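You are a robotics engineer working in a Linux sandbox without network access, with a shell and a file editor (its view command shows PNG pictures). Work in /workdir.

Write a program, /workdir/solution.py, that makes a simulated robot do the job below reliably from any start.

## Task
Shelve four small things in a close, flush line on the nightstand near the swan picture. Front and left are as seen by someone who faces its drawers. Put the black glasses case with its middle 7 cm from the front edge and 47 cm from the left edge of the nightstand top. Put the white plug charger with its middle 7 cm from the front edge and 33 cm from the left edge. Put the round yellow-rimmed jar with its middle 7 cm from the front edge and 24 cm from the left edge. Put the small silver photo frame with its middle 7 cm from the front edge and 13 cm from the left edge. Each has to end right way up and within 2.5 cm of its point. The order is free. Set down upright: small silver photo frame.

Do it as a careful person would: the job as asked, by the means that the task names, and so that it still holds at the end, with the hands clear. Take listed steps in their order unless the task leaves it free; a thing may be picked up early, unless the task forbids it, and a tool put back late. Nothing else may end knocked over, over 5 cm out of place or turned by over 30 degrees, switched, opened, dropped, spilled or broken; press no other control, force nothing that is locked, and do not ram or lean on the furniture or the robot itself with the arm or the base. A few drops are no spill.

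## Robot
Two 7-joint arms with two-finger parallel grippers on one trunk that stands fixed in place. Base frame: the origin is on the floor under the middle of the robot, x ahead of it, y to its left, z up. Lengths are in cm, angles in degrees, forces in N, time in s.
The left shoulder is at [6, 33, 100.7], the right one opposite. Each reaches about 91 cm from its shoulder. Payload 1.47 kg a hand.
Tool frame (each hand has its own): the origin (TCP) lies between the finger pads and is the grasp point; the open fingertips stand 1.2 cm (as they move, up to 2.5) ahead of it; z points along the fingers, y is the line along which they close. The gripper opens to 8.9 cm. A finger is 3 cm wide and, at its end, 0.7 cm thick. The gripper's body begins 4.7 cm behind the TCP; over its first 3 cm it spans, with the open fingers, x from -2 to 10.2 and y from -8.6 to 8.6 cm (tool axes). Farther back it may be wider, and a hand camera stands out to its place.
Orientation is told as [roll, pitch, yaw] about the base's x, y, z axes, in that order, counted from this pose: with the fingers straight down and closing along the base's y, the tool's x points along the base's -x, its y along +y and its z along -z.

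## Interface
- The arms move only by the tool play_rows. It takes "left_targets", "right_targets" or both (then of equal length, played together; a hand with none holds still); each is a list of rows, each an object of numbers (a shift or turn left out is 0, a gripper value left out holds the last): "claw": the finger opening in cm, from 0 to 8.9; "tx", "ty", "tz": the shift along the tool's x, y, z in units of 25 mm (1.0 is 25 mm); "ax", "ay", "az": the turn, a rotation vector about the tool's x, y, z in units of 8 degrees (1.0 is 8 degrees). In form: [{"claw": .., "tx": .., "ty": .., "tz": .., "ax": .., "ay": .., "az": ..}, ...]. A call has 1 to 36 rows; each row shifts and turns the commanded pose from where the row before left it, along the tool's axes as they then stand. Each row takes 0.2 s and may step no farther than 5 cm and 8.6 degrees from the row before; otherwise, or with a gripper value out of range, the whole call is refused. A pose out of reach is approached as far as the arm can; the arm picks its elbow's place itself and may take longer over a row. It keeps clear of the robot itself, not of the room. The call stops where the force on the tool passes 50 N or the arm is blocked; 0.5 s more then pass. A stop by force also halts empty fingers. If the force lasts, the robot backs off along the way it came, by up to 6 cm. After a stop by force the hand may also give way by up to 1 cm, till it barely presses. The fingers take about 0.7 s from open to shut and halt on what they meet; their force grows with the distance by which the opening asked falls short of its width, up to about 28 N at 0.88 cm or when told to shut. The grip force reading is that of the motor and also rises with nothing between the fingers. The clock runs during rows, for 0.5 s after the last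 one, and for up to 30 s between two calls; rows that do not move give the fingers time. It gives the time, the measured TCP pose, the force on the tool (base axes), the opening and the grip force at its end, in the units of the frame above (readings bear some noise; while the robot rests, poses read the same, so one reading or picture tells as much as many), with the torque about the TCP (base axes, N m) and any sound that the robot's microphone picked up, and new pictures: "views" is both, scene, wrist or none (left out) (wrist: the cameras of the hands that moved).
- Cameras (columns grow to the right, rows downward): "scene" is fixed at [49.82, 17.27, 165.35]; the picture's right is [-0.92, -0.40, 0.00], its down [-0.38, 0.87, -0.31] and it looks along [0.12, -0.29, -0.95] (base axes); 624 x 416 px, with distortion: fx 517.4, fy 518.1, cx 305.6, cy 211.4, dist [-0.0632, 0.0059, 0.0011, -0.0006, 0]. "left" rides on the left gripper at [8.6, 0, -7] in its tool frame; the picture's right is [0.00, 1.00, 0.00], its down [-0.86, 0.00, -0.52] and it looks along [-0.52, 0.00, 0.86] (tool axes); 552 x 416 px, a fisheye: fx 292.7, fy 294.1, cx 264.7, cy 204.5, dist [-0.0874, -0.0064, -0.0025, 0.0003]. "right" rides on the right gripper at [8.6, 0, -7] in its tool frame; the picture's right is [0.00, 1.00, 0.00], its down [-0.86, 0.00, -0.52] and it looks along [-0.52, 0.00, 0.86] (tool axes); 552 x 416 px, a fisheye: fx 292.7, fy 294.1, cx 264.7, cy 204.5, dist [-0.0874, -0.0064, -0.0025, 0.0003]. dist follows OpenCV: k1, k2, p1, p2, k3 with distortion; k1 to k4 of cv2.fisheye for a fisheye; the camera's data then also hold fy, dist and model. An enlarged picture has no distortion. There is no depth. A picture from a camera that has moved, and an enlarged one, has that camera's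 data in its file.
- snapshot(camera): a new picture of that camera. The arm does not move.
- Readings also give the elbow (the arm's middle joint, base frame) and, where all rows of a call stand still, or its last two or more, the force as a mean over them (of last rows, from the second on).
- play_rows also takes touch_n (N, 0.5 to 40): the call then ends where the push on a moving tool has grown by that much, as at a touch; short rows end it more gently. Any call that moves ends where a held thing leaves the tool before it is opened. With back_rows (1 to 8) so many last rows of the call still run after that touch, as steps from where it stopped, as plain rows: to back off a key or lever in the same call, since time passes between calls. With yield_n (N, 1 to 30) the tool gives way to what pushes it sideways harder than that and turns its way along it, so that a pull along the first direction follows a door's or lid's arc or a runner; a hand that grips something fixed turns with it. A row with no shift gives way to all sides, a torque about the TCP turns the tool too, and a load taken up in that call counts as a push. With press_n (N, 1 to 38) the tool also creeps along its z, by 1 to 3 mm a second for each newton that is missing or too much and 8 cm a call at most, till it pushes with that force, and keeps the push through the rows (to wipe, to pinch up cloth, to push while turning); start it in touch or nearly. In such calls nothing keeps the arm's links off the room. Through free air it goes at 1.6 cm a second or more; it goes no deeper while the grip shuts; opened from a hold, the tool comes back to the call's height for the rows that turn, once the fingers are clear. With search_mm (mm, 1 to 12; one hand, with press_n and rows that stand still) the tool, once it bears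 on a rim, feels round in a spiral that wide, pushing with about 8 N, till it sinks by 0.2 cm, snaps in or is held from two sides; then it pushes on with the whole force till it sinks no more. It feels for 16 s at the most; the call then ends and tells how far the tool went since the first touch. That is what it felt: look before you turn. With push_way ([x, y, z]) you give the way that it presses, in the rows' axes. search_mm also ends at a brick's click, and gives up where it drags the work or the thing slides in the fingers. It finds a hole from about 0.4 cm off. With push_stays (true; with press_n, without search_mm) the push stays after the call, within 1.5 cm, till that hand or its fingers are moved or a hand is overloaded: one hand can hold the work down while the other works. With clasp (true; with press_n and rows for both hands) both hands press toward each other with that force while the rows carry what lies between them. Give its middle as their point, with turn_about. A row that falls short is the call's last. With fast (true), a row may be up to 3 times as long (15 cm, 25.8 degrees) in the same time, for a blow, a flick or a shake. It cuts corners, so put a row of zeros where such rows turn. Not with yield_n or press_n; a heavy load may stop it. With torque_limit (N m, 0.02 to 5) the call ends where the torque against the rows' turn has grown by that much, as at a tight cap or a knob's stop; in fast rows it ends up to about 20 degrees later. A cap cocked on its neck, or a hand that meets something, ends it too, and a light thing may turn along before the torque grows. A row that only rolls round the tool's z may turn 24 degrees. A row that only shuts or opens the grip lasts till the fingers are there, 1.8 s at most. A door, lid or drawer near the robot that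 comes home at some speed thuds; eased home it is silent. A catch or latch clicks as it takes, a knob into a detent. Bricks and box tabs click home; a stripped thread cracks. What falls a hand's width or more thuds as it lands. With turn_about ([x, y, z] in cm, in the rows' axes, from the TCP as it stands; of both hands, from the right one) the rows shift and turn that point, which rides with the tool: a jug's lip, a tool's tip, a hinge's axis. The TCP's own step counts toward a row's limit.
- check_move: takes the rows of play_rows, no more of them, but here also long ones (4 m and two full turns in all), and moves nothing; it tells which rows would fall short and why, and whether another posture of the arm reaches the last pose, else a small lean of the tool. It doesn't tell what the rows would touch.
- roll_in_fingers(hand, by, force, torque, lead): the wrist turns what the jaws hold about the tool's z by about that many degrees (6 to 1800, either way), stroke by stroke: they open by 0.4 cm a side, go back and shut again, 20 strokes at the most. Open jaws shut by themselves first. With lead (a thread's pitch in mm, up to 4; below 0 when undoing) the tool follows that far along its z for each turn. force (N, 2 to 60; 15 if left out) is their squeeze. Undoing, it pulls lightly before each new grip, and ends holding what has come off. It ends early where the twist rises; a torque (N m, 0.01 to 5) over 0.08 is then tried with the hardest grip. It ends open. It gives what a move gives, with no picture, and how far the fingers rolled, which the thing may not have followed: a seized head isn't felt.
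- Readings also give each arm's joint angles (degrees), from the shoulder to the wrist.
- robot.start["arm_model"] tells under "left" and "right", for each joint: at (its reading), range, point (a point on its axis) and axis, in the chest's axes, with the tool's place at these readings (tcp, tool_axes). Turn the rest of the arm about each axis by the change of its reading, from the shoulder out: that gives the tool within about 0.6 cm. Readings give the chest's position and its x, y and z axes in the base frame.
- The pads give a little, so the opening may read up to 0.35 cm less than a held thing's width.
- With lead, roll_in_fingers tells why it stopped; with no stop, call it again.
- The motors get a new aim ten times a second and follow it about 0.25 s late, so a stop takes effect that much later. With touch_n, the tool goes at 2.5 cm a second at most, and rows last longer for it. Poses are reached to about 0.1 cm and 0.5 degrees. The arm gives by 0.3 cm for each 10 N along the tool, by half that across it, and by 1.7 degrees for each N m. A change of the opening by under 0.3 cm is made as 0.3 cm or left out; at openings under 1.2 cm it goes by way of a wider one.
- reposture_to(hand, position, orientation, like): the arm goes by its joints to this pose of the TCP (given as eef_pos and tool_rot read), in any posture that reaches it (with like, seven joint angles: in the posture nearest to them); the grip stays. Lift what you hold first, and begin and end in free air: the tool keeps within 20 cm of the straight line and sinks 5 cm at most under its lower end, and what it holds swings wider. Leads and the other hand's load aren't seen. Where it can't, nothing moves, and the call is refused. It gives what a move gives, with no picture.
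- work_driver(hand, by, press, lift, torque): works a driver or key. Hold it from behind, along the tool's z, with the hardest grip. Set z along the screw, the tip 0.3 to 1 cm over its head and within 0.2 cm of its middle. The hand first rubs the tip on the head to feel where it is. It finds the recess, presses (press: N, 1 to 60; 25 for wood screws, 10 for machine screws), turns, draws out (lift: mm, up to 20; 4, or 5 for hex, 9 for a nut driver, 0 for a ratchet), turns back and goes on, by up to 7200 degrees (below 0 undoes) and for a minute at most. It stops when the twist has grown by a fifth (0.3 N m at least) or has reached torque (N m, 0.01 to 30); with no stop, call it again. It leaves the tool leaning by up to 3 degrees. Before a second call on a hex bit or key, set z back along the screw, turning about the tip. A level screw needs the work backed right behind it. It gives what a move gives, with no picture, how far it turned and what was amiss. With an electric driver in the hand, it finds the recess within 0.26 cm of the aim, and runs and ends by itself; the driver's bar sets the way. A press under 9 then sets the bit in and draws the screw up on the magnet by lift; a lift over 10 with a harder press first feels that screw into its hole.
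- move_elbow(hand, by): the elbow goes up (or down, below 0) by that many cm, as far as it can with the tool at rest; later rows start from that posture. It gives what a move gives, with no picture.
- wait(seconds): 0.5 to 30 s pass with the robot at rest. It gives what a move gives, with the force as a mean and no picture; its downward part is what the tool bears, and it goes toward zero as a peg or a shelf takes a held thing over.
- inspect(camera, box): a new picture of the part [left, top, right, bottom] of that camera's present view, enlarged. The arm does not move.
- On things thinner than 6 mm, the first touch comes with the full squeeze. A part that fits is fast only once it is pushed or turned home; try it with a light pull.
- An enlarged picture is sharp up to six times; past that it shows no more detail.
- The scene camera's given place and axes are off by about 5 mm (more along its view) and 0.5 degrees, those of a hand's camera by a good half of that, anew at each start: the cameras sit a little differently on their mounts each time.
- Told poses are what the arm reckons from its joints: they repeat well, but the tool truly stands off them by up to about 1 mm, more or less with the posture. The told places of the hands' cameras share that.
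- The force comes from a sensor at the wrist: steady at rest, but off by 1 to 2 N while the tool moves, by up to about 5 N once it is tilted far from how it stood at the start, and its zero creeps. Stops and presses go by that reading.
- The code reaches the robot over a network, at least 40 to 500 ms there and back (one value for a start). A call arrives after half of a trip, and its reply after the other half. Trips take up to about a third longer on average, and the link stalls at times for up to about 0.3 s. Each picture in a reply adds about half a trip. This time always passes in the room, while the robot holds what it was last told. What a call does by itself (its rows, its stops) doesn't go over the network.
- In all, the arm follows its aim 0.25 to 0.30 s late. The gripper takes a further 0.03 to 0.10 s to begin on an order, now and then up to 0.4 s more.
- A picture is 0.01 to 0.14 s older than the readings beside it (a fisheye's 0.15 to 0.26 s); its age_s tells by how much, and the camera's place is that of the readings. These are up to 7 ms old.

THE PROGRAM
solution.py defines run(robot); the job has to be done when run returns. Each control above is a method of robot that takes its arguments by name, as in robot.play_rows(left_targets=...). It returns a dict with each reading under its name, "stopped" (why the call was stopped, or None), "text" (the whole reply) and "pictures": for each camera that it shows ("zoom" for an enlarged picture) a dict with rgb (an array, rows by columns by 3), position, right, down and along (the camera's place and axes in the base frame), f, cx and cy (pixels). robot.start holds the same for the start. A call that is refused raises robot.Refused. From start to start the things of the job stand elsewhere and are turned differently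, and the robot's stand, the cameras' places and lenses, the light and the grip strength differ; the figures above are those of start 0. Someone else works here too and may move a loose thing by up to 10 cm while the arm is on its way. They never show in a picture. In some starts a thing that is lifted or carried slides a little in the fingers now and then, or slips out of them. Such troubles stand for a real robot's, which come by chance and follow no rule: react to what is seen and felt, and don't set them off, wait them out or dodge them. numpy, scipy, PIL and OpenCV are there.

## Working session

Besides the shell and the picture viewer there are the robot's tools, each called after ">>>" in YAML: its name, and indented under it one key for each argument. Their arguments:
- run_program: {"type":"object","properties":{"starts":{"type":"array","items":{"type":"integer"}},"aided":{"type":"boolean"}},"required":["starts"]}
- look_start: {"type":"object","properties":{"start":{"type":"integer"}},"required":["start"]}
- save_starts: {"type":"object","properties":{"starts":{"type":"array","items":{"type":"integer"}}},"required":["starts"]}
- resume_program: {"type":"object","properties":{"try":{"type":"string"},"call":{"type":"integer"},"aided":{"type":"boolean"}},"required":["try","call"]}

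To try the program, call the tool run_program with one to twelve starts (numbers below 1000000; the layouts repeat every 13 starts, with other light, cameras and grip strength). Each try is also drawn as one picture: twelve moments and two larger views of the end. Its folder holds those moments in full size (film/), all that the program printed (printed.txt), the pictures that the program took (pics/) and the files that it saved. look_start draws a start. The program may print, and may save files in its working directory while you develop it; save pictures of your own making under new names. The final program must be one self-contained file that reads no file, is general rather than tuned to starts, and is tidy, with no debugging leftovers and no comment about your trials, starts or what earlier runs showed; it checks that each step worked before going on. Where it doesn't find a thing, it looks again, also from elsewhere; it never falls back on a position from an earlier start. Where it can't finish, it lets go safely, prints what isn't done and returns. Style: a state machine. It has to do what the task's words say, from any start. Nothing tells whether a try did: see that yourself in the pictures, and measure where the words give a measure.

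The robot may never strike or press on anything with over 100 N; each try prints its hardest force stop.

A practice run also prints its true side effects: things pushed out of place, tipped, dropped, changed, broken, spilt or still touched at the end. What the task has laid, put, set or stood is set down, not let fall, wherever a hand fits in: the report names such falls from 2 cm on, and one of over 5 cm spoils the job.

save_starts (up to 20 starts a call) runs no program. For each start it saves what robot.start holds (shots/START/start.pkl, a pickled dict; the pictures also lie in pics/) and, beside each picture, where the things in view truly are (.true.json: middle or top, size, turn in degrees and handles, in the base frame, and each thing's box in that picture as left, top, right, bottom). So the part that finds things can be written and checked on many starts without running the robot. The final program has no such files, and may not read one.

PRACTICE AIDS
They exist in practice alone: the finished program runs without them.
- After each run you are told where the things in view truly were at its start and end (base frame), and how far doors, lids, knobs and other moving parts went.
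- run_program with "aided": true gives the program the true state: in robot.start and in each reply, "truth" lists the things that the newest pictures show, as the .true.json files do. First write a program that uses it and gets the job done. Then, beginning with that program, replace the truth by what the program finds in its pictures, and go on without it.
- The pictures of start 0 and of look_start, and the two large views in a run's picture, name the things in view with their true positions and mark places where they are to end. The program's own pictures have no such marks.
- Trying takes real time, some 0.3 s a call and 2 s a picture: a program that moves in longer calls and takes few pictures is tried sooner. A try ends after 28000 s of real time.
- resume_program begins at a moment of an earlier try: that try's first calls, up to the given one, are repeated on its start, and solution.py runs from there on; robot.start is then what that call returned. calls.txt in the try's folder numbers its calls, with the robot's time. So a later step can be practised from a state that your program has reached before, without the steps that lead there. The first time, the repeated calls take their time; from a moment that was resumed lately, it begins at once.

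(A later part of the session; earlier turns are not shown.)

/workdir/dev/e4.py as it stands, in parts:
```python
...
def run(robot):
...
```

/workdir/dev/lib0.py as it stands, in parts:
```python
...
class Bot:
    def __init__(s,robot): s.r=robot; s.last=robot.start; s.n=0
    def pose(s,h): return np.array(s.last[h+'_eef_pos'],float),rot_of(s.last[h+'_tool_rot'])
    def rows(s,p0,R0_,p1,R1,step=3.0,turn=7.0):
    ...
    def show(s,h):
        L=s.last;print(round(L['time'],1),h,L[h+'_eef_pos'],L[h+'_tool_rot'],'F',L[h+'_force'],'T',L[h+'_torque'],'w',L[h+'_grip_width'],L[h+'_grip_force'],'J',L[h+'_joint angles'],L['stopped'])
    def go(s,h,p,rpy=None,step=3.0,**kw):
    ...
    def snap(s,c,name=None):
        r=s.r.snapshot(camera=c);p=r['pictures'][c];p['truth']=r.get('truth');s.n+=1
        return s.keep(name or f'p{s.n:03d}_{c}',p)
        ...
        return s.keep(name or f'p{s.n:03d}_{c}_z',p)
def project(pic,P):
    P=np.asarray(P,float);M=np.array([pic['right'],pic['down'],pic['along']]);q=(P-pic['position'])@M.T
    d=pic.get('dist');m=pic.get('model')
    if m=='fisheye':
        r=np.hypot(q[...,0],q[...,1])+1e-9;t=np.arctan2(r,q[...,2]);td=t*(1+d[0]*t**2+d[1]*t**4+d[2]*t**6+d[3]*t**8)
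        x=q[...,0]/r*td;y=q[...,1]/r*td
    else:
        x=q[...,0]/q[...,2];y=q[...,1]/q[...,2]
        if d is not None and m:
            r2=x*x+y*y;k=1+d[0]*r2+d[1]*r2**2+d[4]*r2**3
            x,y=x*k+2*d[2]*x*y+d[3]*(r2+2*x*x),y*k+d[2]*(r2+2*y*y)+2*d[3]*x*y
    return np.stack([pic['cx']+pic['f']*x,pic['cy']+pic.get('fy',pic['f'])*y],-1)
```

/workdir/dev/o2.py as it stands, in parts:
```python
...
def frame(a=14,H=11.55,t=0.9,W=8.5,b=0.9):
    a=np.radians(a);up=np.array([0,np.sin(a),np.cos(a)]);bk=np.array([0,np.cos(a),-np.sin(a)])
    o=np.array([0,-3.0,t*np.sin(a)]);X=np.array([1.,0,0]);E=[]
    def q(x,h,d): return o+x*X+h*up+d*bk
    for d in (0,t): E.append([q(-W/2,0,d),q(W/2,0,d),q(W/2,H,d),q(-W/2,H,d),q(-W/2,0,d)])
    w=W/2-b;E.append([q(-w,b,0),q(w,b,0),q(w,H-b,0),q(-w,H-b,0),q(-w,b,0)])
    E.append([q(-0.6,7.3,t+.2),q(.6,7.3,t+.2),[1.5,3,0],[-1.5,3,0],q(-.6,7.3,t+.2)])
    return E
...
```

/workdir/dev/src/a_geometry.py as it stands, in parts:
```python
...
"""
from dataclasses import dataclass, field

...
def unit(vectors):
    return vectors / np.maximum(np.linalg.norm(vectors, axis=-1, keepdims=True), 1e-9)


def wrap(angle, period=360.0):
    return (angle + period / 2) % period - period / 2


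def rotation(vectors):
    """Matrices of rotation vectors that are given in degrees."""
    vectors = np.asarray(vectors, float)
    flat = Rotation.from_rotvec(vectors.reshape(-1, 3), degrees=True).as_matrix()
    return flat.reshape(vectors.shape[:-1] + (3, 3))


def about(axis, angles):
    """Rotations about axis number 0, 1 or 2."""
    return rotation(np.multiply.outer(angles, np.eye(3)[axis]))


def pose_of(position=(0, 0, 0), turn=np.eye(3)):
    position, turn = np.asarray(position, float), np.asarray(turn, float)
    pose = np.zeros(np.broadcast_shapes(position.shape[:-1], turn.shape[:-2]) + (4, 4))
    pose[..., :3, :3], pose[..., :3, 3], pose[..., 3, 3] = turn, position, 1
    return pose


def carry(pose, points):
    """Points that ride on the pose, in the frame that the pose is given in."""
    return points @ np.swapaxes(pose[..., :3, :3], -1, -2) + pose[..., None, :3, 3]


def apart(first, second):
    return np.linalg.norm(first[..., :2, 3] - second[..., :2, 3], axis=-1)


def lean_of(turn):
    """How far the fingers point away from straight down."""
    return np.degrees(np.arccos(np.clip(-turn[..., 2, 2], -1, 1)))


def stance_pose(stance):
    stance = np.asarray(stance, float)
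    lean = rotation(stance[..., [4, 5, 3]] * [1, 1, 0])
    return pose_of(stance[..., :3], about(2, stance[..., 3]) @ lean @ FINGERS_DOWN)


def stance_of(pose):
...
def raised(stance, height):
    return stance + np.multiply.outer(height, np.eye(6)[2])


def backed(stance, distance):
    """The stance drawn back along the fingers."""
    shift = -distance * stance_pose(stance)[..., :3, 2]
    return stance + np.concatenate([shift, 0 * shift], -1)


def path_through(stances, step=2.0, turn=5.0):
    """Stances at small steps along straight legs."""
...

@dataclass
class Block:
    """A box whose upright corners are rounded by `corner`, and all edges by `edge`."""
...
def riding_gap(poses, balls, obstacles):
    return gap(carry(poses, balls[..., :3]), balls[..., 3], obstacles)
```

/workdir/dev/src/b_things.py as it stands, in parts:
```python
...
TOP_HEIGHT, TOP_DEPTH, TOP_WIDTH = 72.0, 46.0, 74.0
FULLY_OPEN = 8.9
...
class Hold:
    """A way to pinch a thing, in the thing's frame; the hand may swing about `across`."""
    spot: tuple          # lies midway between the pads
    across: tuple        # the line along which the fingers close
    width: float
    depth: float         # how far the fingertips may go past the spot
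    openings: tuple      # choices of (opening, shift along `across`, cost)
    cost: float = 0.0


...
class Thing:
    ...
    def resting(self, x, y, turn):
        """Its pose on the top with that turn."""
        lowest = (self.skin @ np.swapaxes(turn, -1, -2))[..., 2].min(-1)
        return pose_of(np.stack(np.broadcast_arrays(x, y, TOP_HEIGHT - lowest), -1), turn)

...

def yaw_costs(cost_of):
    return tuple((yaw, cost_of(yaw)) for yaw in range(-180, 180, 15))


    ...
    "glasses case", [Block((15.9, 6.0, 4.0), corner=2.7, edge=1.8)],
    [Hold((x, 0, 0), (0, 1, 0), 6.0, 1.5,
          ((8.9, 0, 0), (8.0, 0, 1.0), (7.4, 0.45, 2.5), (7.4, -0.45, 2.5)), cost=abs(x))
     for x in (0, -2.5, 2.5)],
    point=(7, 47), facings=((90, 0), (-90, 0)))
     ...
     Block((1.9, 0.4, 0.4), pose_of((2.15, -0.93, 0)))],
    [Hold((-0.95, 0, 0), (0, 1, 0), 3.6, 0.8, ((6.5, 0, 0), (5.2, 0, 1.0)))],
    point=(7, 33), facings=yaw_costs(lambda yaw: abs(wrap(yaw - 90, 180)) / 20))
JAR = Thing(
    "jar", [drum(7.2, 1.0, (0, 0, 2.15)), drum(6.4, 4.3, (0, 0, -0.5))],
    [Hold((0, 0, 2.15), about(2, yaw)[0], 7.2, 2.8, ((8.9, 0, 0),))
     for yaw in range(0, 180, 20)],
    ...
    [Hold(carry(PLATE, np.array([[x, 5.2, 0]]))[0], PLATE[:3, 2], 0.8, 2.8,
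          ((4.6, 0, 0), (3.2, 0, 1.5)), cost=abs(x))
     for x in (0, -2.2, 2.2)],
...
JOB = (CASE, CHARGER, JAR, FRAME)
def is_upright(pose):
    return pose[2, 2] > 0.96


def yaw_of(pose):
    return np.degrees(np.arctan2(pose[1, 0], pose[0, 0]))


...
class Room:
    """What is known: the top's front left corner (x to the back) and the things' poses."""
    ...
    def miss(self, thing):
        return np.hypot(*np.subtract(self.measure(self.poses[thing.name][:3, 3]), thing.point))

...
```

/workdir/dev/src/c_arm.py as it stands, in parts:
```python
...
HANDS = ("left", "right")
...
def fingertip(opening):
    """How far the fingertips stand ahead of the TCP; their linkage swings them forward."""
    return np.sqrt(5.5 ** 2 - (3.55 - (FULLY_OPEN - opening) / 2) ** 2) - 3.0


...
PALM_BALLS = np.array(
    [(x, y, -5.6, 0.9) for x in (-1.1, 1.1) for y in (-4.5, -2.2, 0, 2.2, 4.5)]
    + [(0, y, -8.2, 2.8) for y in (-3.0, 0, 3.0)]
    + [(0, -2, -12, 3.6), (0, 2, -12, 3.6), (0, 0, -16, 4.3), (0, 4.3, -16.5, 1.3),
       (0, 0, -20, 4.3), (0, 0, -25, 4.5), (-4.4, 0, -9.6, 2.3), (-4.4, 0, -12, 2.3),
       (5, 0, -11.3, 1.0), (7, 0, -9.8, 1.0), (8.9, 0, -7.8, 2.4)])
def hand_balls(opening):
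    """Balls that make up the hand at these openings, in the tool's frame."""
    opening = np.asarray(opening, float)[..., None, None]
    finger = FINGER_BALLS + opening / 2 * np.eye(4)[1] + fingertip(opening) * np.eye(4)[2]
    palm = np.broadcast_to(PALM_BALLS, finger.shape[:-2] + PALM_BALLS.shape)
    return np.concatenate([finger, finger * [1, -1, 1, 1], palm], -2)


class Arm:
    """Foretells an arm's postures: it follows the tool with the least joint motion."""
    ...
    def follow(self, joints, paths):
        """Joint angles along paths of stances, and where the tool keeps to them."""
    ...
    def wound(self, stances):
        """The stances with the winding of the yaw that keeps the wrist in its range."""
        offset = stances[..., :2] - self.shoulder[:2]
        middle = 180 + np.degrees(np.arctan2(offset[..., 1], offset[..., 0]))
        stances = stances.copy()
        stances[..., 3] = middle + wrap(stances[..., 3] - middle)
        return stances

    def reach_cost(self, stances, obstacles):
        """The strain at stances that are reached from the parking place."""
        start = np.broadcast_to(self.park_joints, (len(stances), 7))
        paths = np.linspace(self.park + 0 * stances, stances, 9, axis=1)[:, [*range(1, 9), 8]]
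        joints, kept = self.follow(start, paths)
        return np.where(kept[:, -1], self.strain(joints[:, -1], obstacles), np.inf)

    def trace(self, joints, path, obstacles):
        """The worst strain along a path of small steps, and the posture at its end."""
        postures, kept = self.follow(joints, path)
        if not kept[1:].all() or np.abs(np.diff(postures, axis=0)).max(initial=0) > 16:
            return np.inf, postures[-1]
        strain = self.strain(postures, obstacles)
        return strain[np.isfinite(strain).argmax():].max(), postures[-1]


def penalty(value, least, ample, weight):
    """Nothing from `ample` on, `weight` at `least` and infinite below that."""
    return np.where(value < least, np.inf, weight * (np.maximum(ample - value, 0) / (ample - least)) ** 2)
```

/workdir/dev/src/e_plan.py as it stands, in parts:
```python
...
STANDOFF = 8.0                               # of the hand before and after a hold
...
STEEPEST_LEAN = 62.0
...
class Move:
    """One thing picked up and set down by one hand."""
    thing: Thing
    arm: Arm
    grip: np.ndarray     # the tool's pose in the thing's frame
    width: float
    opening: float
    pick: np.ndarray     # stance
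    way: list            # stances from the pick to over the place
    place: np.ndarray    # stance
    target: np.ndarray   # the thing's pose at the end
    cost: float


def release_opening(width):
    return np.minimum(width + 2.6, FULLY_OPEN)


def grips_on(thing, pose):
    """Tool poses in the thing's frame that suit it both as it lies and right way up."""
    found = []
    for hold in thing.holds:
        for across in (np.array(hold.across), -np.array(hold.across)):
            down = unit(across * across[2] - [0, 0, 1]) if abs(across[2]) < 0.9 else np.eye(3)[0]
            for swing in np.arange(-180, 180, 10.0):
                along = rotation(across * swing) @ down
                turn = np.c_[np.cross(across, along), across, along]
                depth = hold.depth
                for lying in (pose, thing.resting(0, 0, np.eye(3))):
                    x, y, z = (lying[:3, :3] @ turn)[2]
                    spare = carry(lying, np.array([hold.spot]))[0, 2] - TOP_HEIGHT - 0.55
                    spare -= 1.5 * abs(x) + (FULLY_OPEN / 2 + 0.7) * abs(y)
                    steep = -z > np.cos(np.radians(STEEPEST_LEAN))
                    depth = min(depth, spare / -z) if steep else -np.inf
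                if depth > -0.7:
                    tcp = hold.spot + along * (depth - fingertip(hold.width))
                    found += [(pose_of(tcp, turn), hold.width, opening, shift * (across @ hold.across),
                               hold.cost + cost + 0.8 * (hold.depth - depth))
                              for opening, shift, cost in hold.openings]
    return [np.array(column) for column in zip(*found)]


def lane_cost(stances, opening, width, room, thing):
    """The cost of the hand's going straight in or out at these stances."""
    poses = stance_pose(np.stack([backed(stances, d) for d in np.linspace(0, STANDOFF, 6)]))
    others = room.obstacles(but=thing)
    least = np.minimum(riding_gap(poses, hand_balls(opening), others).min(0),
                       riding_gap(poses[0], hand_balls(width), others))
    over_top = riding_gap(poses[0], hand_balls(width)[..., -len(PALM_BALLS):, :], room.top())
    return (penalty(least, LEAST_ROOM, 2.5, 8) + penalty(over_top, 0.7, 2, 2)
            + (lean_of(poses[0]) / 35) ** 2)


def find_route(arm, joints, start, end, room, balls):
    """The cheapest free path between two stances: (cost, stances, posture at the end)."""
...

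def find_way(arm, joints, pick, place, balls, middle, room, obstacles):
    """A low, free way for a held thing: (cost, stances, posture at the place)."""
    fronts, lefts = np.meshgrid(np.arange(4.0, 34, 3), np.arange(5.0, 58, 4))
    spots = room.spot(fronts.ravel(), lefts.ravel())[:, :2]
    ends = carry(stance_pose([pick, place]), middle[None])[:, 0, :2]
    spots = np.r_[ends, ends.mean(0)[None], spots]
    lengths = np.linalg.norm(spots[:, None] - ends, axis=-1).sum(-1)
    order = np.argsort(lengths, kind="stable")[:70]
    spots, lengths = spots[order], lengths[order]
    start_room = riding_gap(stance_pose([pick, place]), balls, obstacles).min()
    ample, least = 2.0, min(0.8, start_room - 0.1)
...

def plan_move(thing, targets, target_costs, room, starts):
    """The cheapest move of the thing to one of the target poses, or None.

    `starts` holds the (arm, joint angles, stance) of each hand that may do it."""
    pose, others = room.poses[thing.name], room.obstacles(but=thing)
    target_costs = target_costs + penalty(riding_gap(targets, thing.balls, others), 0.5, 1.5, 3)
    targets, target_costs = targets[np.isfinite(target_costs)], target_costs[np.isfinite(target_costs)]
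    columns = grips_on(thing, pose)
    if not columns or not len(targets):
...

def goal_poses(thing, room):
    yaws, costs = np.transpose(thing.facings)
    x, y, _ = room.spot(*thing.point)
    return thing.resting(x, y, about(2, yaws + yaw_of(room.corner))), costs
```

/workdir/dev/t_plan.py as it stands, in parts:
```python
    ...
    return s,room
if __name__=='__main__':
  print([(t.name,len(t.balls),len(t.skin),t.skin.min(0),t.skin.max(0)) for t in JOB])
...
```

```bash
cd /workdir; python3 - <<'E'
import re
p='dev/src/b_things.py';s=open(p).read()
s=s.replace('''    openings: tuple      # choices of (opening, shift along `across`, cost)
''','''    entries: tuple       # choices of (opening, shift along `across`, twist, cost); the closing
                         # fingers push the thing by that shift and turn it by that twist
''')
s=s.replace('''    [Hold((x, 0, 0), (0, 1, 0), 6.0, 1.5,
          ((8.9, 0, 0), (8.0, 0, 1.0), (7.4, 0.45, 2.5), (7.4, -0.45, 2.5)), cost=abs(x))
     for x in (0, -2.5, 2.5)],''','''    [Hold((x, 0, 0), (0, 1, 0), 6.0, depth,
          ((8.9, 0, 0, 0), (8.0, 0, 0, 1), *both_ways(7.4, 0.5, 0, 2.5)), 1.2 * abs(x) + cost)
     for x in (0, -2.5, 2.5, -4.5, 4.5) for depth, cost in ((1.5, 0), (0.7, 4))],''')
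s=s.replace('''    [Hold((-0.95, 0, 0), (0, 1, 0), 3.6, 0.8, ((6.5, 0, 0), (5.2, 0, 1.0)))],''','''    [Hold((-0.95, 0, 0), (0, 1, 0), 3.6, 0.8,
          ((6.5, 0, 0, 0), (5.2, 0, 0, 1), *both_ways(7.0, 0, 25, 4))),
     Hold((0, 0, 0), (1, 0, 0), 6.2, 0.8, ((8.6, 0, 0, 0), (7.6, 0, 0, 1)), 5)],''')
s=s.replace("((8.9, 0, 0),))","((8.9, 0, 0, 0),))")
s=s.replace('''((4.6, 0, 0), (3.2, 0, 1.5)), cost=abs(x))''','''((4.6, 0, 0, 0), (3.2, 0, 0, 1.5), *both_ways(5.2, 0, 18, 3), *both_ways(6.2, 0, 35, 7)),
          abs(x))''')
s=s.replace('''def yaw_costs(''','''def both_ways(opening, shift, twist, cost):
    return (opening, shift, twist, cost), (opening, -shift, -twist, cost)


def yaw_costs(''')
open(p,'w').write(s)

p='dev/src/e_plan.py';s=open(p).read()
a=s.index('def grips_on');b=s.index('def lane_cost')
s=s[:a]+'''def grips_on(thing, pose):
    """Ways to take the thing that suit it both as it lies and right way up.

    Gives columns: the tool's pose in the thing's frame once it is held, the same before the
    fingers close, the width, the opening and the cost."""
    found = []
    swings = np.arange(-180, 180, 10.0)
    for hold, side in itertools.product(thing.holds, (1, -1)):
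        across, spot = side * np.array(hold.across, float), np.array(hold.spot, float)
        down = unit(across * across[2] - [0, 0, 1])
        along = rotation(np.outer(swings, across)) @ down
        turns = np.stack([np.cross(across, along), across + 0 * along, along], -1)
        depths = np.full(len(swings), hold.depth)
        for lying in (pose, thing.resting(0, 0, np.eye(3))):
            x, y, z = (lying[:3, :3] @ turns)[:, 2].T
            spare = (carry(lying, spot[None])[0, 2] - TOP_HEIGHT - 0.55
                     - 1.5 * np.abs(x) - (FULLY_OPEN / 2 + 0.7) * np.abs(y))
            steep = -z > np.cos(np.radians(STEEPEST_LEAN))
            depths = np.where(steep, np.minimum(depths, spare / np.maximum(-z, 0.1)), -np.inf)
        for turn, depth in zip(turns[depths > -0.7], depths[depths > -0.7]):
            grip = pose_of(spot + turn[:, 2] * (depth - fingertip(hold.width)), turn)
            for opening, shift, twist, cost in hold.entries:
                twisted = rotation(pose[2, :3] * twist)
                entry = pose_of(spot - twisted @ spot + across * shift, twisted) @ grip
                found.append((grip, entry, hold.width, opening,
                              hold.cost + cost + 0.8 * (hold.depth - depth)))
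    return [np.array(column) for column in zip(*found)]


'''+s[b:]
a=s.index('def plan_move');b=s.index('def goal_poses')
s=s[:a]+'''def pair_options(thing, targets, target_costs, room, arm):
    """Promising pairs of a grip and a target for one arm, as moves that lack their way."""
    pose, others = room.poses[thing.name], room.obstacles(but=thing)
    columns = grips_on(thing, pose)
    if not columns:
        return []
    grips, entries, widths, openings, costs = columns
    picks = arm.wound(stance_of(pose @ entries))
    itself = [(block, 0.0) for block in thing.blocks]
    costs = (costs + lane_cost(picks, openings, widths, room, thing)
             + penalty(riding_gap(entries, hand_balls(openings), itself), 0.1, 0.2, 0)
             + penalty(riding_gap(entries, PALM_BALLS, itself), 0.5, 1.5, 2))
    costs = arm.add_reach_cost(costs, picks, others)
    best_entries = {}
    for index in cheapest(costs):
        best_entries.setdefault(grips[index].tobytes(), index)
    chosen = np.array(list(best_entries.values())[:max(12, 1200 // len(targets))], int)
    g, t = (a.ravel() for a in np.meshgrid(chosen, np.arange(len(targets))))
    if not len(g):
        return []
    places = arm.wound(stance_of(targets[t] @ grips[g]))
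    totals = (costs[g] + target_costs[t] + np.abs(places[:, 3] - picks[g, 3]) / 120
              + lane_cost(places, release_opening(widths[g]), widths[g], room, thing))
    totals = arm.add_reach_cost(totals, places, others)
    options, uses = [], collections.Counter()
    for k in cheapest(totals):
        uses[g[k]] += 1
        if uses[g[k]] <= 3 and len(options) < 15:
            options.append(Move(thing, arm, grips[g[k]], widths[g[k]], openings[g[k]],
                                picks[g[k]], places[k], targets[t[k]], totals[k]))
    return options


def complete(move, room, joints, stance):
    """Gives the move its way, if the arm can do all of it from that posture."""
    arm, others = move.arm, room.obstacles(but=move.thing)
    hover = backed(move.pick, STANDOFF)
    _, route, joints = find_route(arm, joints, stance, hover, room, hand_balls(move.opening))
    if route is None:
        return False
    strain, joints = arm.trace(joints, path_through([hover, move.pick]), others)
    if not np.isfinite(strain):
        return False
    cost, move.way, joints = find_way(move, joints, move.pick, room)
    if move.way is None:
        return False
    move.cost += cost
    exit_path = path_through([move.place, backed(move.place, STANDOFF)])
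    return np.isfinite(arm.trace(joints, exit_path, others)[0])


def plan_move(thing, targets, target_costs, room, starts):
    """The cheapest move of the thing to one of the target poses, or None.

    `starts` maps each arm that may do it to its (joint angles, stance)."""
    room_there = riding_gap(targets, thing.balls, room.obstacles(but=thing))
    target_costs = target_costs + penalty(room_there, 0.5, 1.5, 3)
    free = np.isfinite(target_costs)
    if not free.any():
        return None
    options = [move for arm in starts
               for move in pair_options(thing, targets[free], target_costs[free], room, arm)]
    best = None
    for tried, move in enumerate(sorted(options, key=lambda option: option.cost)):
        if best and (tried > 7 or move.cost + 1.5 > best.cost):
            break
        if complete(move, room, *starts[move.arm]) and (not best or move.cost < best.cost):
            best = move
    return best


'''+s[b:]
s=s.replace('''    way: list            # stances from the pick to over the place
    place: np.ndarray    # stance
    target: np.ndarray   # the thing's pose at the end
    cost: float
''','''    place: np.ndarray    # stance
    target: np.ndarray   # the thing's pose at the end
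    cost: float
    way: list = None     # stances from the pick to over the place

    def balls(self):
        """The hand and what it holds."""
        load = carry(np.linalg.inv(self.grip), self.thing.balls[:, :3])
        return np.r_[hand_balls(self.width), np.c_[load, self.thing.balls[:, 3]]]


def cheapest(costs):
    """The indices of the finite costs, cheapest first."""
    return np.argsort(costs, kind="stable")[:np.isfinite(costs).sum()]
''')
s=s.replace('''def find_way(arm, joints, pick, place, balls, middle, room, obstacles):
    """A low, free way for a held thing: (cost, stances, posture at the place)."""
''','''def find_way(move, joints, pick, room):
    """A low, free way for the held thing: (cost, stances, posture at the place)."""
    arm, place, balls = move.arm, move.place, move.balls()
    middle, obstacles = np.linalg.inv(move.grip)[:3, 3], room.obstacles(but=move.thing)
''')
s+='''def parking_poses(thing, room):
    """Upright poses in the middle of the top, clear of the line."""
    fronts, lefts, yaws = (a.ravel() for a in np.meshgrid(
        (15.0, 19.0), np.arange(6.0, 38, 6), np.arange(0.0, 360, 45)))
    fronts, lefts = np.r_[fronts, 7, 7], np.r_[lefts, 62, 62]
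    spots = room.spot(fronts, lefts)
    poses = thing.resting(spots[:, 0], spots[:, 1], about(2, np.r_[yaws, 90, -90] + yaw_of(room.corner)))
    line = [obstacle for other in JOB if other is not thing
            for obstacle in other.obstacles(goal_poses(other, room)[0][0])]
    costs = penalty(riding_gap(poses, thing.balls, line), 1.5, 5, 3) + (fronts - 7) / 4
    return poses, costs + np.abs(lefts - 26) / 15


def after(room, move):
    return Room(room.corner, {**room.poses, move.thing.name: move.target})


def plan_order(waiting, room, starts):
    """The cheapest run of moves that gets the most things straight to their points."""
    runs = {frozenset(): (0.0, [], room)}
    for _ in waiting:
        longer = {}
        for done, (cost, moves, state) in sorted(runs.items(), key=lambda run: run[1][0])[:3]:
            for thing in waiting:
                if thing.name in done:
                    continue
                move = plan_move(thing, *goal_poses(thing, state), state, starts)
                key = done | {thing.name}
                if move and (key not in longer or cost + move.cost < longer[key][0]):
                    longer[key] = (cost + move.cost, moves + [move], after(state, move))
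        if not longer:
            break
        runs = longer
    return min(runs.values(), key=lambda run: run[0])[1]


def plan_parking(waiting, room, starts):
    """A move to a free spot, if possible one after which a thing can go to its point."""
    fallback = None
    for thing in list(waiting) + [other for other in JOB if other not in waiting]:
        if thing.name not in room.poses:
            continue
        targets, costs = parking_poses(thing, room)
        for _ in range(3):
            move = plan_move(thing, targets, costs, room, starts)
            if not move:
                break
            state = after(room, move)
            if any(plan_move(other, *goal_poses(other, state), state, starts) for other in waiting):
                return move
            fallback = fallback or (move if thing in waiting else None)
            costs = costs + 10 * (np.abs(targets - move.target)[:, :2, :2].max((1, 2)) < 0.1)
    return fallback


'''
open(p,'w').write(s)
p='dev/src/c_arm.py';s=open(p).read()
a=s.index('    def reach_cost');b=s.index('    def trace')
s=s[:a]+'''    def add_reach_cost(self, costs, stances, obstacles):
        """The costs plus the strain at the stances, when reached from the parking place."""
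        costs, free = costs.copy(), np.isfinite(costs)
        if free.any():
            paths = np.linspace(self.park, stances[free], 7, axis=1)[:, [*range(1, 7), 6]]
            joints, kept = self.follow(np.tile(self.park_joints, (len(paths), 1)), paths)
            costs[free] += np.where(kept[:, -1], self.strain(joints[:, -1], obstacles), np.inf)
        return costs

'''+s[b:]
open(p,'w').write(s)
p='dev/src/a_geometry.py';s=open(p).read()
s=s.replace("from dataclasses","import collections\nimport itertools\nfrom dataclasses")
open(p,'w').write(s)
p='dev/src/b_things.py';s=open(p).read()
s=s.replace("@dataclass\nclass Thing","@dataclass(eq=False)\nclass Thing")
open(p,'w').write(s)
p='dev/t_plan.py';s=open(p).read()
s=s[:s.index("if __name__")]+'''def desc(m): return f"{m.thing.name[:7]}/{m.arm.hand[0]} c{m.cost:.0f} o{m.opening} lean{lean_of(stance_pose(m.pick)):.0f} h{m.way[1][2]-m.pick[2]:.0f} y{yaw_of(m.target):.0f}"
def simulate(room,starts):
    left=list(JOB);out=[];t0=time.time()
    for k in range(4):
        for m in plan_order(left,room,starts): out.append(desc(m));room=after(room,m);left.remove(m.thing)
        if not left: break
        m=plan_parking(left,room,starts)
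        if not m: break
        out.append('PARK '+desc(m));room=after(room,m)
        if m.thing not in left: left.append(m.thing)
    return ' | '.join(out)+(' STUCK '+str([t.name for t in left]) if left else '')+f' {time.time()-t0:.0f}s'
if __name__=='__main__':
  for n in map(int,sys.argv[1:]):
    s,room=load(n);arms=[Arm(h,s) for h in HANDS];starts={a:(a.park_joints,a.park) for a in arms}
    print(n,simulate(room,starts),flush=True)
'''
open(p,'w').write(s)
E
export OMP_NUM_THREADS=1 OPENBLAS_NUM_THREADS=1; python3 dev/t_plan.py 0 1 2 3 4 5 6 > /tmp/a.txt 2>&1 & python3 dev/t_plan.py 7 8 9 10 11 12 > /tmp/b.txt 2>&1; wait; cat /tmp/a.txt /tmp/b.txt
```

```text
0 glasses/r c3 o8.9 lean0 h2 y-90 | plug ch/r c1 o6.5 lean0 h2 y-90 | photo f/l c3 o4.6 lean23 h2 y-105 | jar/l c2 o8.9 lean20 h2 y-30 5s
1 jar/l c3 o8.9 lean30 h2 y-75 | photo f/r c5 o4.6 lean23 h2 y-30 | glasses/r c14 o7.4 lean0 h4 y90 | plug ch/r c10 o7.0 lean30 h2 y-90 23s
2 glasses/r c3 o8.9 lean0 h2 y-90 | plug ch/l c1 o6.5 lean10 h2 y-90 | jar/l c2 o8.9 lean20 h2 y-135 | photo f/r c12 o5.2 lean51 h2 y-30 16s
3 glasses/r c3 o8.9 lean0 h2 y-90 | plug ch/l c1 o6.5 lean0 h2 y-90 | jar/l c1 o8.9 lean10 h2 y-90 | photo f/l c5 o4.6 lean32 h2 y-90 11s
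4 glasses/r c3 o8.9 lean0 h2 y-90 | plug ch/l c1 o6.5 lean10 h2 y-90 | jar/l c1 o8.9 lean10 h2 y-105 | photo f/r c2 o4.6 lean16 h2 y-90 20s
5 glasses/r c8 o7.4 lean0 h4 y90 | plug ch/l c1 o6.5 lean0 h2 y-90 | jar/l c1 o8.9 lean10 h2 y-90 | photo f/l c6 o4.6 lean51 h2 y-90 8s
6 plug ch/l c1 o6.5 lean10 h2 y-90 | jar/l c1 o8.9 lean10 h2 y-90 | photo f/l c3 o4.6 lean32 h2 y-90 | glasses/r c16 o7.4 lean0 h4 y90 7s
7 plug ch/r c1 o6.5 lean0 h2 y-90 | jar/l c2 o8.9 lean10 h2 y-105 | photo f/r c2 o4.6 lean16 h2 y-90 | glasses/r c8 o7.4 lean10 h4 y90 24s
8 glasses/r c6 o8.9 lean0 h2 y90 | plug ch/l c1 o6.5 lean0 h2 y-90 | jar/l c1 o8.9 lean10 h2 y-90 | photo f/l c3 o4.6 lean32 h2 y-90 5s
9 glasses/r c3 o8.9 lean0 h2 y-90 | plug ch/r c1 o6.5 lean0 h2 y-90 | jar/l c2 o8.9 lean20 h2 y-135 | photo f/r c11 o6.2 lean32 h2 y-90 7s
10 glasses/r c3 o8.9 lean0 h2 y-90 | plug ch/r c1 o6.5 lean0 h2 y-90 | jar/l c1 o8.9 lean10 h2 y-105 | photo f/r c4 o4.6 lean32 h2 y-45 18s
11 plug ch/l c1 o6.5 lean0 h2 y-90 | jar/l c1 o8.9 lean10 h2 y-90 | photo f/r c2 o4.6 lean16 h2 y-90 | glasses/r c11 o7.4 lean20 h4 y90 12s
12 glasses/r c4 o8.9 lean0 h2 y-90 | jar/l c1 o8.9 lean10 h2 y-90 | photo f/l c4 o4.6 lean41 h2 y-90 | plug ch/l c14 o8.6 lean20 h2 y-30 14s
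```

```bash
cd /workdir; cat > dev/src/d_see.py <<'E'
# ------------------------------------------------------------------ pictures


class Camera:
    def __init__(self, picture):
        self.__dict__.update(picture)
        self.axes = np.array([picture["right"], picture["down"], picture["along"]])
        self.pose = pose_of(picture["position"], self.axes.T)

    def project(self, P):
        return project(self.__dict__, P)


E
python3 - <<'E'
s=open('/workdir/dev/lib0.py').read()
open('/workdir/dev/src/d_see.py','a').write(s[s.index('def project'):]+'\n\n')
E
cat > dev/src/f_job.py <<'E'
# ----------------------------------------------------------------- the robot

STILL = [{"tx": 0.0}] * 2


class Body:
    """Readings, motions and pictures, in the terms of the planner."""

    def __init__(self, robot):
        self.robot, self.reading = robot, robot.start
        self.arms = [Arm(hand, robot.start) for hand in HANDS]

    def read(self, arm, name):
        return np.array(self.reading[f"{arm.hand}_{name}"], float)

    def pose(self, arm):
        turn = Rotation.from_euler("xyz", self.read(arm, "tool_rot"), degrees=True).as_matrix()
        return pose_of(self.read(arm, "eef_pos"), turn @ FINGERS_DOWN)

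    def stance(self, arm, near=None):
        stance = stance_of(self.pose(arm))
        if near is not None:
            stance[3] = near[3] + wrap(stance[3] - near[3])
        return stance

    def posture(self, arm):
        return self.read(arm, "joint angles"), self.stance(arm)

    def play(self, arm, rows, **guards):
        """Plays rows; tells why they were stopped, or None."""
        for first in range(0, len(rows), 36):
            self.reading = self.robot.play_rows(
                **{f"{arm.hand}_targets": rows[first:first + 36]}, **guards)
            if self.reading["stopped"]:
                return self.reading["stopped"]
        return None

    def go(self, arm, stances, step=3.0, turn=7.0, **guards):
        """Goes through the stances, of which the first is about the present one."""
        poses = stance_pose(path_through([self.stance(arm, stances[0]), *stances[1:]], step, turn))
        rows = []
        for change in np.linalg.inv(poses[:-1]) @ poses[1:]:
            turned = Rotation.from_matrix(change[:3, :3]).as_rotvec(degrees=True)
            values = np.r_[change[:3, 3] / 2.5, turned / 8].tolist()
            rows.append(dict(zip(("tx", "ty", "tz", "ax", "ay", "az"), values)))
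        return self.play(arm, rows + STILL, **guards)

    def shift(self, arm, end, **options):
        return self.go(arm, [end, end], **options)

    def is_at(self, arm, stance, within=0.6):
        error = self.stance(arm, stance) - stance
        return np.linalg.norm(error[:3]) < within and np.linalg.norm(error[3:]) < 3

    def claw(self, arm, opening):
        if abs(self.read(arm, "grip_width") - opening) > 0.15:
            self.play(arm, [{"claw": float(opening)}])

    def travel(self, arm, end, room):
        """Takes the empty hand to a stance by a free route; tells whether it got there."""
        joints, start = self.posture(arm)
        balls = hand_balls(min(self.read(arm, "grip_width"), FULLY_OPEN))
        _, route, _ = find_route(arm, joints, start, end, room, balls)
        if route is not None:
            self.go(arm, [start, *route])
        return self.is_at(arm, end)

    def park(self, arm, room):
        if not self.is_at(arm, arm.park) and not self.travel(arm, arm.park, room):
            start = self.stance(arm)
            high = raised(start, max(0, TOP_HEIGHT + 21 - start[2]))
            self.go(arm, [start, high, np.r_[arm.park[:3], high[3:]]])
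        if np.abs(self.read(arm, "joint angles") - arm.park_joints).max() > 12:
            self.reading = self.robot.reposture_to(
                hand=arm.hand, position=arm.park[:3].tolist(), orientation=[0.0, 0.0, 180.0],
                like=arm.park_joints.tolist())
        self.claw(arm, FULLY_OPEN)

    def enlarge(self, camera, box):
        reply = self.robot.inspect(camera=camera, box=[int(round(side)) for side in box])
        return Camera(reply["pictures"]["zoom"])

    def look(self, arm, drop=0):
        """An enlarged picture of what lies ahead of the hand."""
        lens = self.robot.start["pictures"][arm.hand]
        x, y = lens["cx"], lens["cy"] + drop
        return self.enlarge(arm.hand, (x - 165, max(y - 165, 0), x + 165, y + 165))


# ------------------------------------------------------------------- the job

ON_POINT = 1.3        # a thing farther than this from its point is moved again
MOST_MOVES = 30


class Job:
    """The state machine: each state does one step, checks it and names the next state."""

    def __init__(self, robot):
        self.body = Body(robot)
        self.room = None
        self.move = None
        self.moves_tried = 0
        self.aims = 0

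    def run(self):
        state = self.locate
        while state:
            state = state()

    def note(self, text):
        print(f"{self.body.reading['time']:6.1f} s  {text}")

    def waiting(self):
        poses = self.room.poses
        return [thing for thing in JOB if thing.name in poses
                and not (is_upright(poses[thing.name]) and self.room.miss(thing) < ON_POINT)]

    def locate(self):
        self.room = find_room(self.body.robot.start["pictures"])
        for arm in self.body.arms:
            self.body.park(arm, self.room)
        return self.survey

    def survey(self):
        views = []
        for arm, from_left in zip(self.body.arms, (17, 32)):
            stance = np.r_[0, 0, 0, 180 + yaw_of(self.room.corner), 0, 14]
            stance[:3] = self.room.spot(17, from_left, 44) - stance_pose(stance)[:3, :3] @ CAMERA_SPOT
            if self.body.travel(arm, stance, self.room):
                views.append(self.body.look(arm, drop=-40))
            self.body.park(arm, self.room)
        see_room(self.room, views)
        return self.plan

    def plan(self):
        waiting = self.waiting()
        if not waiting or self.moves_tried >= MOST_MOVES:
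            return self.finish
        starts = {arm: self.body.posture(arm) for arm in self.body.arms}
        order = plan_order(waiting, self.room, starts)
        self.move = order[0] if order else plan_parking(waiting, self.room, starts)
        if not self.move:
            return self.finish
        self.targets = (goal_poses if order else parking_poses)(self.move.thing, self.room)
        self.moves_tried, self.aims = self.moves_tried + 1, 0
        self.note(f"{self.move.arm.hand} hand takes the {self.move.thing.name} "
                  + ("to its point" if order else "to a free spot"))
        return self.approach

    def approach(self):
        if not self.body.travel(self.move.arm, backed(self.move.pick, STANDOFF), self.room):
            self.note("the hand did not get over it")
            return self.withdraw
        return self.aim

    def aim(self):
        move, arm, thing = self.move, self.move.arm, self.move.thing
        self.aims += 1
        if self.aims > 4 or not see_close(self.room, thing, self.body.look(arm)):
            self.note(f"the {thing.name} is not where it was")
            return self.withdraw
        self.move = plan_move(thing, *self.targets, self.room, {arm: self.body.posture(arm)})
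        if not self.move:
            self.move = move
            self.note("no free way from here")
            return self.withdraw
        error = self.move.pick - move.pick
        if np.linalg.norm(error[:3]) > 1.5 or np.linalg.norm(wrap(error[3:])) > 12:
            return self.approach
        return self.grasp

    def grasp(self):
        body, move, arm = self.body, self.move, self.move.arm
        body.claw(arm, move.opening)
        body.shift(arm, backed(move.pick, STANDOFF), step=1.0)
        body.shift(arm, move.pick, step=0.45, touch_n=4.0)
        if not body.is_at(arm, move.pick, within=0.35):
            self.note("the hand met something on its way in")
            return self.back_out
        body.look(arm)
        body.play(arm, [{"claw": 0.0}] + STILL)
        width = body.read(arm, "grip_width")
        if abs(width - move.width) > 0.55:
            self.note(f"the fingers closed to {width:.1f} cm, not on the {move.thing.name}")
            body.claw(arm, move.opening)
            return self.back_out
        return self.transport

    def transport(self):
        body, move, arm = self.body, self.move, self.move.arm
        body.look(arm)
        stopped = body.go(arm, move.way, step=1.2, turn=4.0)
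        body.look(arm)
        if stopped or abs(body.read(arm, "grip_width") - move.width) > 0.55:
            self.note(f"the carry ended early: {stopped}")
            body.claw(arm, release_opening(move.width))
            return self.back_out
        return self.set_down

    def set_down(self):
        body, move, arm = self.body, self.move, self.move.arm
        body.shift(arm, raised(move.place, 1.2), step=0.45, touch_n=3.0)
        body.shift(arm, raised(move.place, -0.6), step=0.15, touch_n=2.5)
        body.look(arm)
        body.claw(arm, release_opening(move.width))
        self.room.poses[move.thing.name] = move.target
        return self.back_out

    def back_out(self):
        arm = self.move.arm
        self.body.shift(arm, backed(self.body.stance(arm), STANDOFF), step=1.2)
        return self.withdraw

    def withdraw(self):
        self.body.park(self.move.arm, self.room)
        return self.survey

    def finish(self):
        for thing in JOB:
            if thing.name not in self.room.poses:
                self.note(f"NOT DONE: the {thing.name} was not found")
            else:
                done = thing not in self.waiting()
                self.note(f"{'done' if done else 'NOT DONE'}: the {thing.name} is "
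                          f"{self.room.miss(thing):.1f} cm from its point")
        return None


def run(robot):
    Job(robot).run()
E
cat > dev/rec.py <<'E'


# ---- development wrapper
import pickle, sys, time as _time, inspect as _inspect
NAMES={'glasses case':CASE,'plug charger':CHARGER,'body butter jar':JAR,'small silver photo frame':FRAME,'small glass pot':POT}
class Rec:
    def __init__(s,r): s.r=r;s.start=r.start;s.Refused=r.Refused;s.n=0;s.truth={};s.last=r.start;s.take(r.start);s.pics=[]
    def take(s,rep):
        for t in rep.get('truth') or []: s.truth[t['name']]=t
    def state(s):
        for f in _inspect.stack(0):
            if isinstance(f.frame.f_locals.get('self'),Job): return f.function,f.frame.f_locals['self']
    def __getattr__(s,name):
        def call(**kw):
            rep=getattr(s.r,name)(**kw);s.n+=1;s.take(rep);st,job=s.state()
            if name in('inspect','snapshot'):
                pic=dict(list(rep['pictures'].values())[0]);pic['rgb']=cv2.imencode('.png',pic['rgb'])[1]
                h=kw['camera'];m=job.move
                s.pics.append(dict(n=s.n,state=st,hand=h,pic=pic,truth=rep.get('truth'),all=dict(s.truth),reading={k:v for k,v in s.last.items() if k not in('pictures','truth','text','arm_model')},
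                    thing=m and m.thing.name,grip=m and m.grip,poses=job.room and dict(job.room.poses),corner=job.room and job.room.corner))
                tt=[(t['name'][-7:],t['centre'],t['yaw'],t['tilt']) for t in rep.get('truth') or [] if m and NAMES.get(t['name']) is m.thing]
                print(f'      #{s.n} {st} pic {h}',tt if st!='survey' else '')
            elif 'time' in rep:
                s.last=rep;h=kw.get('hand') or ('left' if 'left_targets' in kw else 'right')
                print(f"      #{s.n} {st} {name[:4]} {h[0]} {rep['time']} {rep[h+'_eef_pos']} {rep[h+'_tool_rot']} F{rep[h+'_force']} w{rep[h+'_grip_width']} g{rep[h+'_grip_force']}",rep['stopped'] or '',*[f'{k}:{v}' for k,v in rep.items() if 'sound' in k or 'heard' in k])
            return rep
        return call
def true_poses(room,names):
    for k,th in NAMES.items():
        t=REC.truth.get(k)
        if t and th.name in names and t['tilt']<15: room.poses[th.name]=th.resting(*t['centre'][:2],about(2,t['yaw']))
        elif t and th.name in names: room.poses.pop(th.name,None);print('FALLEN',t)
if USE_TRUTH:
    def find_room(pictures):
        x,y,_=REC.truth['left nightstand top']['top'];room=Room(pose_of((x-9,y+37,72)))
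        room.poses['album']=ALBUM.resting(*room.spot(24.5,57.5)[:2],np.eye(3));true_poses(room,[t.name for t in NAMES.values()]);return room
    def see_room(room,views): true_poses(room,[t.name for t in NAMES.values()])
    def see_close(room,thing,view):
        old=room.poses[thing.name];true_poses(room,[thing.name]);return thing.name in room.poses and apart(old,room.poses[thing.name])<2
def run(robot):
    global REC
    REC=Rec(robot);sys.stdout=open('log.txt','w');t0=_time.process_time()
    pickle.dump(robot.start,open('start.pkl','wb'))
    try: Job(REC).run()
    finally:
        print('cpu',round(_time.process_time()-t0));sys.stdout.close();sys.stdout=sys.__stdout__;pickle.dump(REC.pics,open('pics.pkl','wb'))
E
cat > dev/build.sh <<'E'
#!/bin/bash
# build.sh final | rec | truth
cd /workdir; cat dev/src/[a-f]*.py > solution.py
case $1 in rec) echo "USE_TRUTH=False" >> solution.py; cat dev/rec.py >> solution.py;; truth) echo "USE_TRUTH=True" >> solution.py; cat dev/rec.py >> solution.py;; esac
python3 -c "import ast;ast.parse(open('solution.py').read())"
E
chmod +x dev/build.sh; dev/build.sh truth
```

```text
(no output)
```

>>> run_program:
  starts: [9]
  aided: true

```text
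start 9: the program ran to its end; ended at 1570 s after 463 calls; force stops 0; side effects: none; picture: runs/006_start9/film.png
truly, at the start (base frame, cm): glasses case middle [62.8, -12.2, 74.0], turned 0.0 degrees; left nightstand top top [65.0, -15.0, 72.0], turned -90.0 degrees; plug charger middle [58.6, 9.6, 73.2], turned -90.0 degrees; body butter jar middle [80.0, 14.0, 74.5], turned -90.0 degrees; small silver photo frame middle [77.6, -4.3, 77.7], turned -89.0 degrees; lid middle [80.0, 14.0, 76.8], turned -90.0 degrees
truly, at the end (base frame, cm): glasses case middle [63.5, 0.8, 74.0], turned 0.0 degrees; left nightstand top top [65.0, -15.0, 72.0], turned -90.0 degrees; plug charger middle [58.6, 9.6, 73.2], turned -90.0 degrees; body butter jar middle [80.0, 14.0, 74.5], turned -90.0 degrees; small silver photo frame middle [77.6, -4.3, 77.7], turned -89.0 degrees
truly, parts that move: left felt-lined drawer slides from 0 (shut) to 270 (open) mm: 0 at the start, 0 to 0 on the way, 0 at the end; left pull-out tray slides from 0 (shut) to 260 (open) mm: 0 at the start, 0 to 0 on the way, 0 at the end; upper left bedside drawer slides from 0 (shut) to 300 (open) mm: 0 at the start, 0 to 0 on the way, 0 at the end
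```

```bash
cd /workdir; grep -v "survey\|withdraw" runs/006_start9/log.txt | cut -c1-230 | head -42; grep " s  " runs/006_start9/log.txt | cut -c10- | sort | uniq -c
```

```text
      #1 locate play l 6.5 [35.99, 28.0, 103.67] [-0.1, 0.2, 179.9] F[0.1, 0.3, -0.4] w8.87 g0.1 
      #2 locate play r 13.1 [35.97, -27.99, 103.62] [-0.1, 0.0, -179.6] F[0.1, 0.1, 0.2] w8.87 g0.0 
      #3 locate repo r 14.9 [35.96, -28.02, 103.71] [-0.1, -0.1, 179.9] F[0.0, 0.1, 0.1] w8.87 g0.0 
  31.9 s  right hand takes the glasses case to its point
      #10 approach play r 41.5 [62.87, -12.08, 82.74] [-0.4, 0.1, -180.0] F[-0.1, 0.1, -0.2] w8.87 g0.1 
      #11 aim pic right [('es case', [62.8, -12.2, 74.0], 0.0, 1)]
      #12 grasp play r 44.2 [62.86, -12.26, 82.64] [0.1, 0.0, 180.0] F[0.0, 0.0, 0.0] w8.87 g0.0 
      #13 grasp play r 49.2 [62.84, -12.29, 74.79] [0.1, 0.0, 180.0] F[0.0, 0.1, 0.3] w8.87 g0.0 
      #14 grasp pic right [('es case', [62.8, -12.2, 74.0], 0.0, 1)]
      #15 grasp play r 51.7 [62.85, -12.25, 74.92] [0.1, 0.1, 180.0] F[-0.8, -0.2, 2.7] w6.91 g27.3 
  51.7 s  the fingers closed to 6.9 cm, not on the glasses case
      #16 grasp play r 53.1 [62.84, -12.27, 74.75] [0.1, 0.1, 180.0] F[0.0, 0.0, 0.2] w8.87 g0.2 
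      #17 back_out play r 55.9 [62.78, -12.3, 82.69] [0.1, 0.1, -180.0] F[0.1, 0.1, 0.1] w8.87 g0.0 
  76.9 s  right hand takes the glasses case to its point
      #25 approach play r 86.5 [62.87, -11.7, 82.65] [0.1, -0.1, -180.0] F[-0.2, 0.3, 0.1] w8.87 g0.1 
      #26 aim pic right [('es case', [62.8, -11.8, 74.0], 0.0, 1)]
      #27 grasp play r 89.1 [62.84, -11.81, 82.63] [0.1, -0.1, -180.0] F[0.0, 0.1, 0.1] w8.87 g0.1 
      #28 grasp play r 94.1 [62.8, -11.81, 74.65] [-0.1, 0.1, -180.0] F[0.0, 0.0, 0.3] w8.87 g0.1 
      #29 grasp pic right [('es case', [62.8, -11.8, 74.0], 0.0, 1)]
      #30 grasp play r 96.8 [62.86, -11.8, 74.8] [-0.2, 0.2, -180.0] F[-0.8, -0.1, 2.7] w6.91 g26.8 
  96.8 s  the fingers closed to 6.9 cm, not on the glasses case
      #31 grasp play r 98.3 [62.8, -11.81, 74.68] [-0.1, 0.2, -180.0] F[-0.1, 0.2, 0.2] w8.87 g0.0 
      #32 back_out play r 101.1 [62.75, -11.85, 82.68] [-0.1, 0.2, -179.9] F[-0.1, 0.1, 0.0] w8.87 g0.1 
 122.2 s  right hand takes the glasses case to its point
      #40 approach play r 131.7 [62.83, -11.54, 82.48] [0.1, -0.1, 180.0] F[-0.2, 0.0, -0.1] w8.87 g0.1 
      #41 aim pic right [('es case', [62.9, -11.4, 74.0], 0.0, 1)]
      #42 grasp play r 134.3 [62.92, -11.41, 82.61] [0.1, -0.1, 180.0] F[0.0, 0.1, 0.1] w8.87 g0.1 
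      #43 grasp play r 139.3 [62.95, -11.36, 74.71] [0.1, -0.1, 180.0] F[0.0, 0.2, 0.1] w8.87 g0.0 
      #44 grasp pic right [('es case', [62.9, -11.4, 74.0], 0.0, 1)]
      #45 grasp play r 141.9 [62.9, -11.36, 74.79] [-0.4, 0.0, 179.9] F[-1.0, -0.2, 2.6] w6.91 g27.3 
 141.9 s  the fingers closed to 6.9 cm, not on the glasses case
      #46 grasp play r 143.8 [62.88, -11.38, 74.67] [-0.4, 0.0, 179.9] F[0.0, 0.3, 0.1] w8.87 g0.0 
      #47 back_out play r 146.5 [62.87, -11.38, 82.68] [-0.4, 0.0, 179.9] F[-0.1, 0.2, -0.3] w8.87 g0.0 
 167.6 s  right hand takes the glasses case to its point
      #55 approach play r 177.6 [62.9, -10.95, 82.62] [0.1, -0.2, 179.8] F[-0.1, 0.3, -0.1] w8.87 g0.1 
      #56 aim pic right [('es case', [62.9, -10.9, 74.0], 0.0, 1)]
      #57 grasp play r 180.1 [62.9, -10.87, 82.61] [0.1, -0.2, 179.8] F[0.0, 0.3, -0.1] w8.87 g0.1 
      #58 grasp play r 185.1 [62.99, -10.87, 74.7] [-0.3, 0.4, -179.7] F[-0.1, 0.4, 0.1] w8.87 g0.0 
      #59 grasp pic right [('es case', [62.9, -10.9, 74.0], 0.0, 1)]
      #60 grasp play r 187.8 [62.9, -10.88, 74.79] [-0.4, 0.4, -179.7] F[-0.5, -0.2, 2.6] w6.91 g27.2 
 187.8 s  the fingers closed to 6.9 cm, not on the glasses case
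      #61 grasp play r 189.4 [62.91, -10.89, 74.68] [-0.3, 0.4, -179.7] F[0.1, 0.3, 0.0] w8.87 g0.0 
      1  NOT DONE: the glasses case is 25.8 cm from its point
      1  NOT DONE: the jar is 23.3 cm from its point
      1  NOT DONE: the photo frame is 19.7 cm from its point
      1  NOT DONE: the plug charger is 21.1 cm from its point
     30  right hand takes the glasses case to its point
     30  the fingers closed to 6.9 cm, not on the glasses case
```

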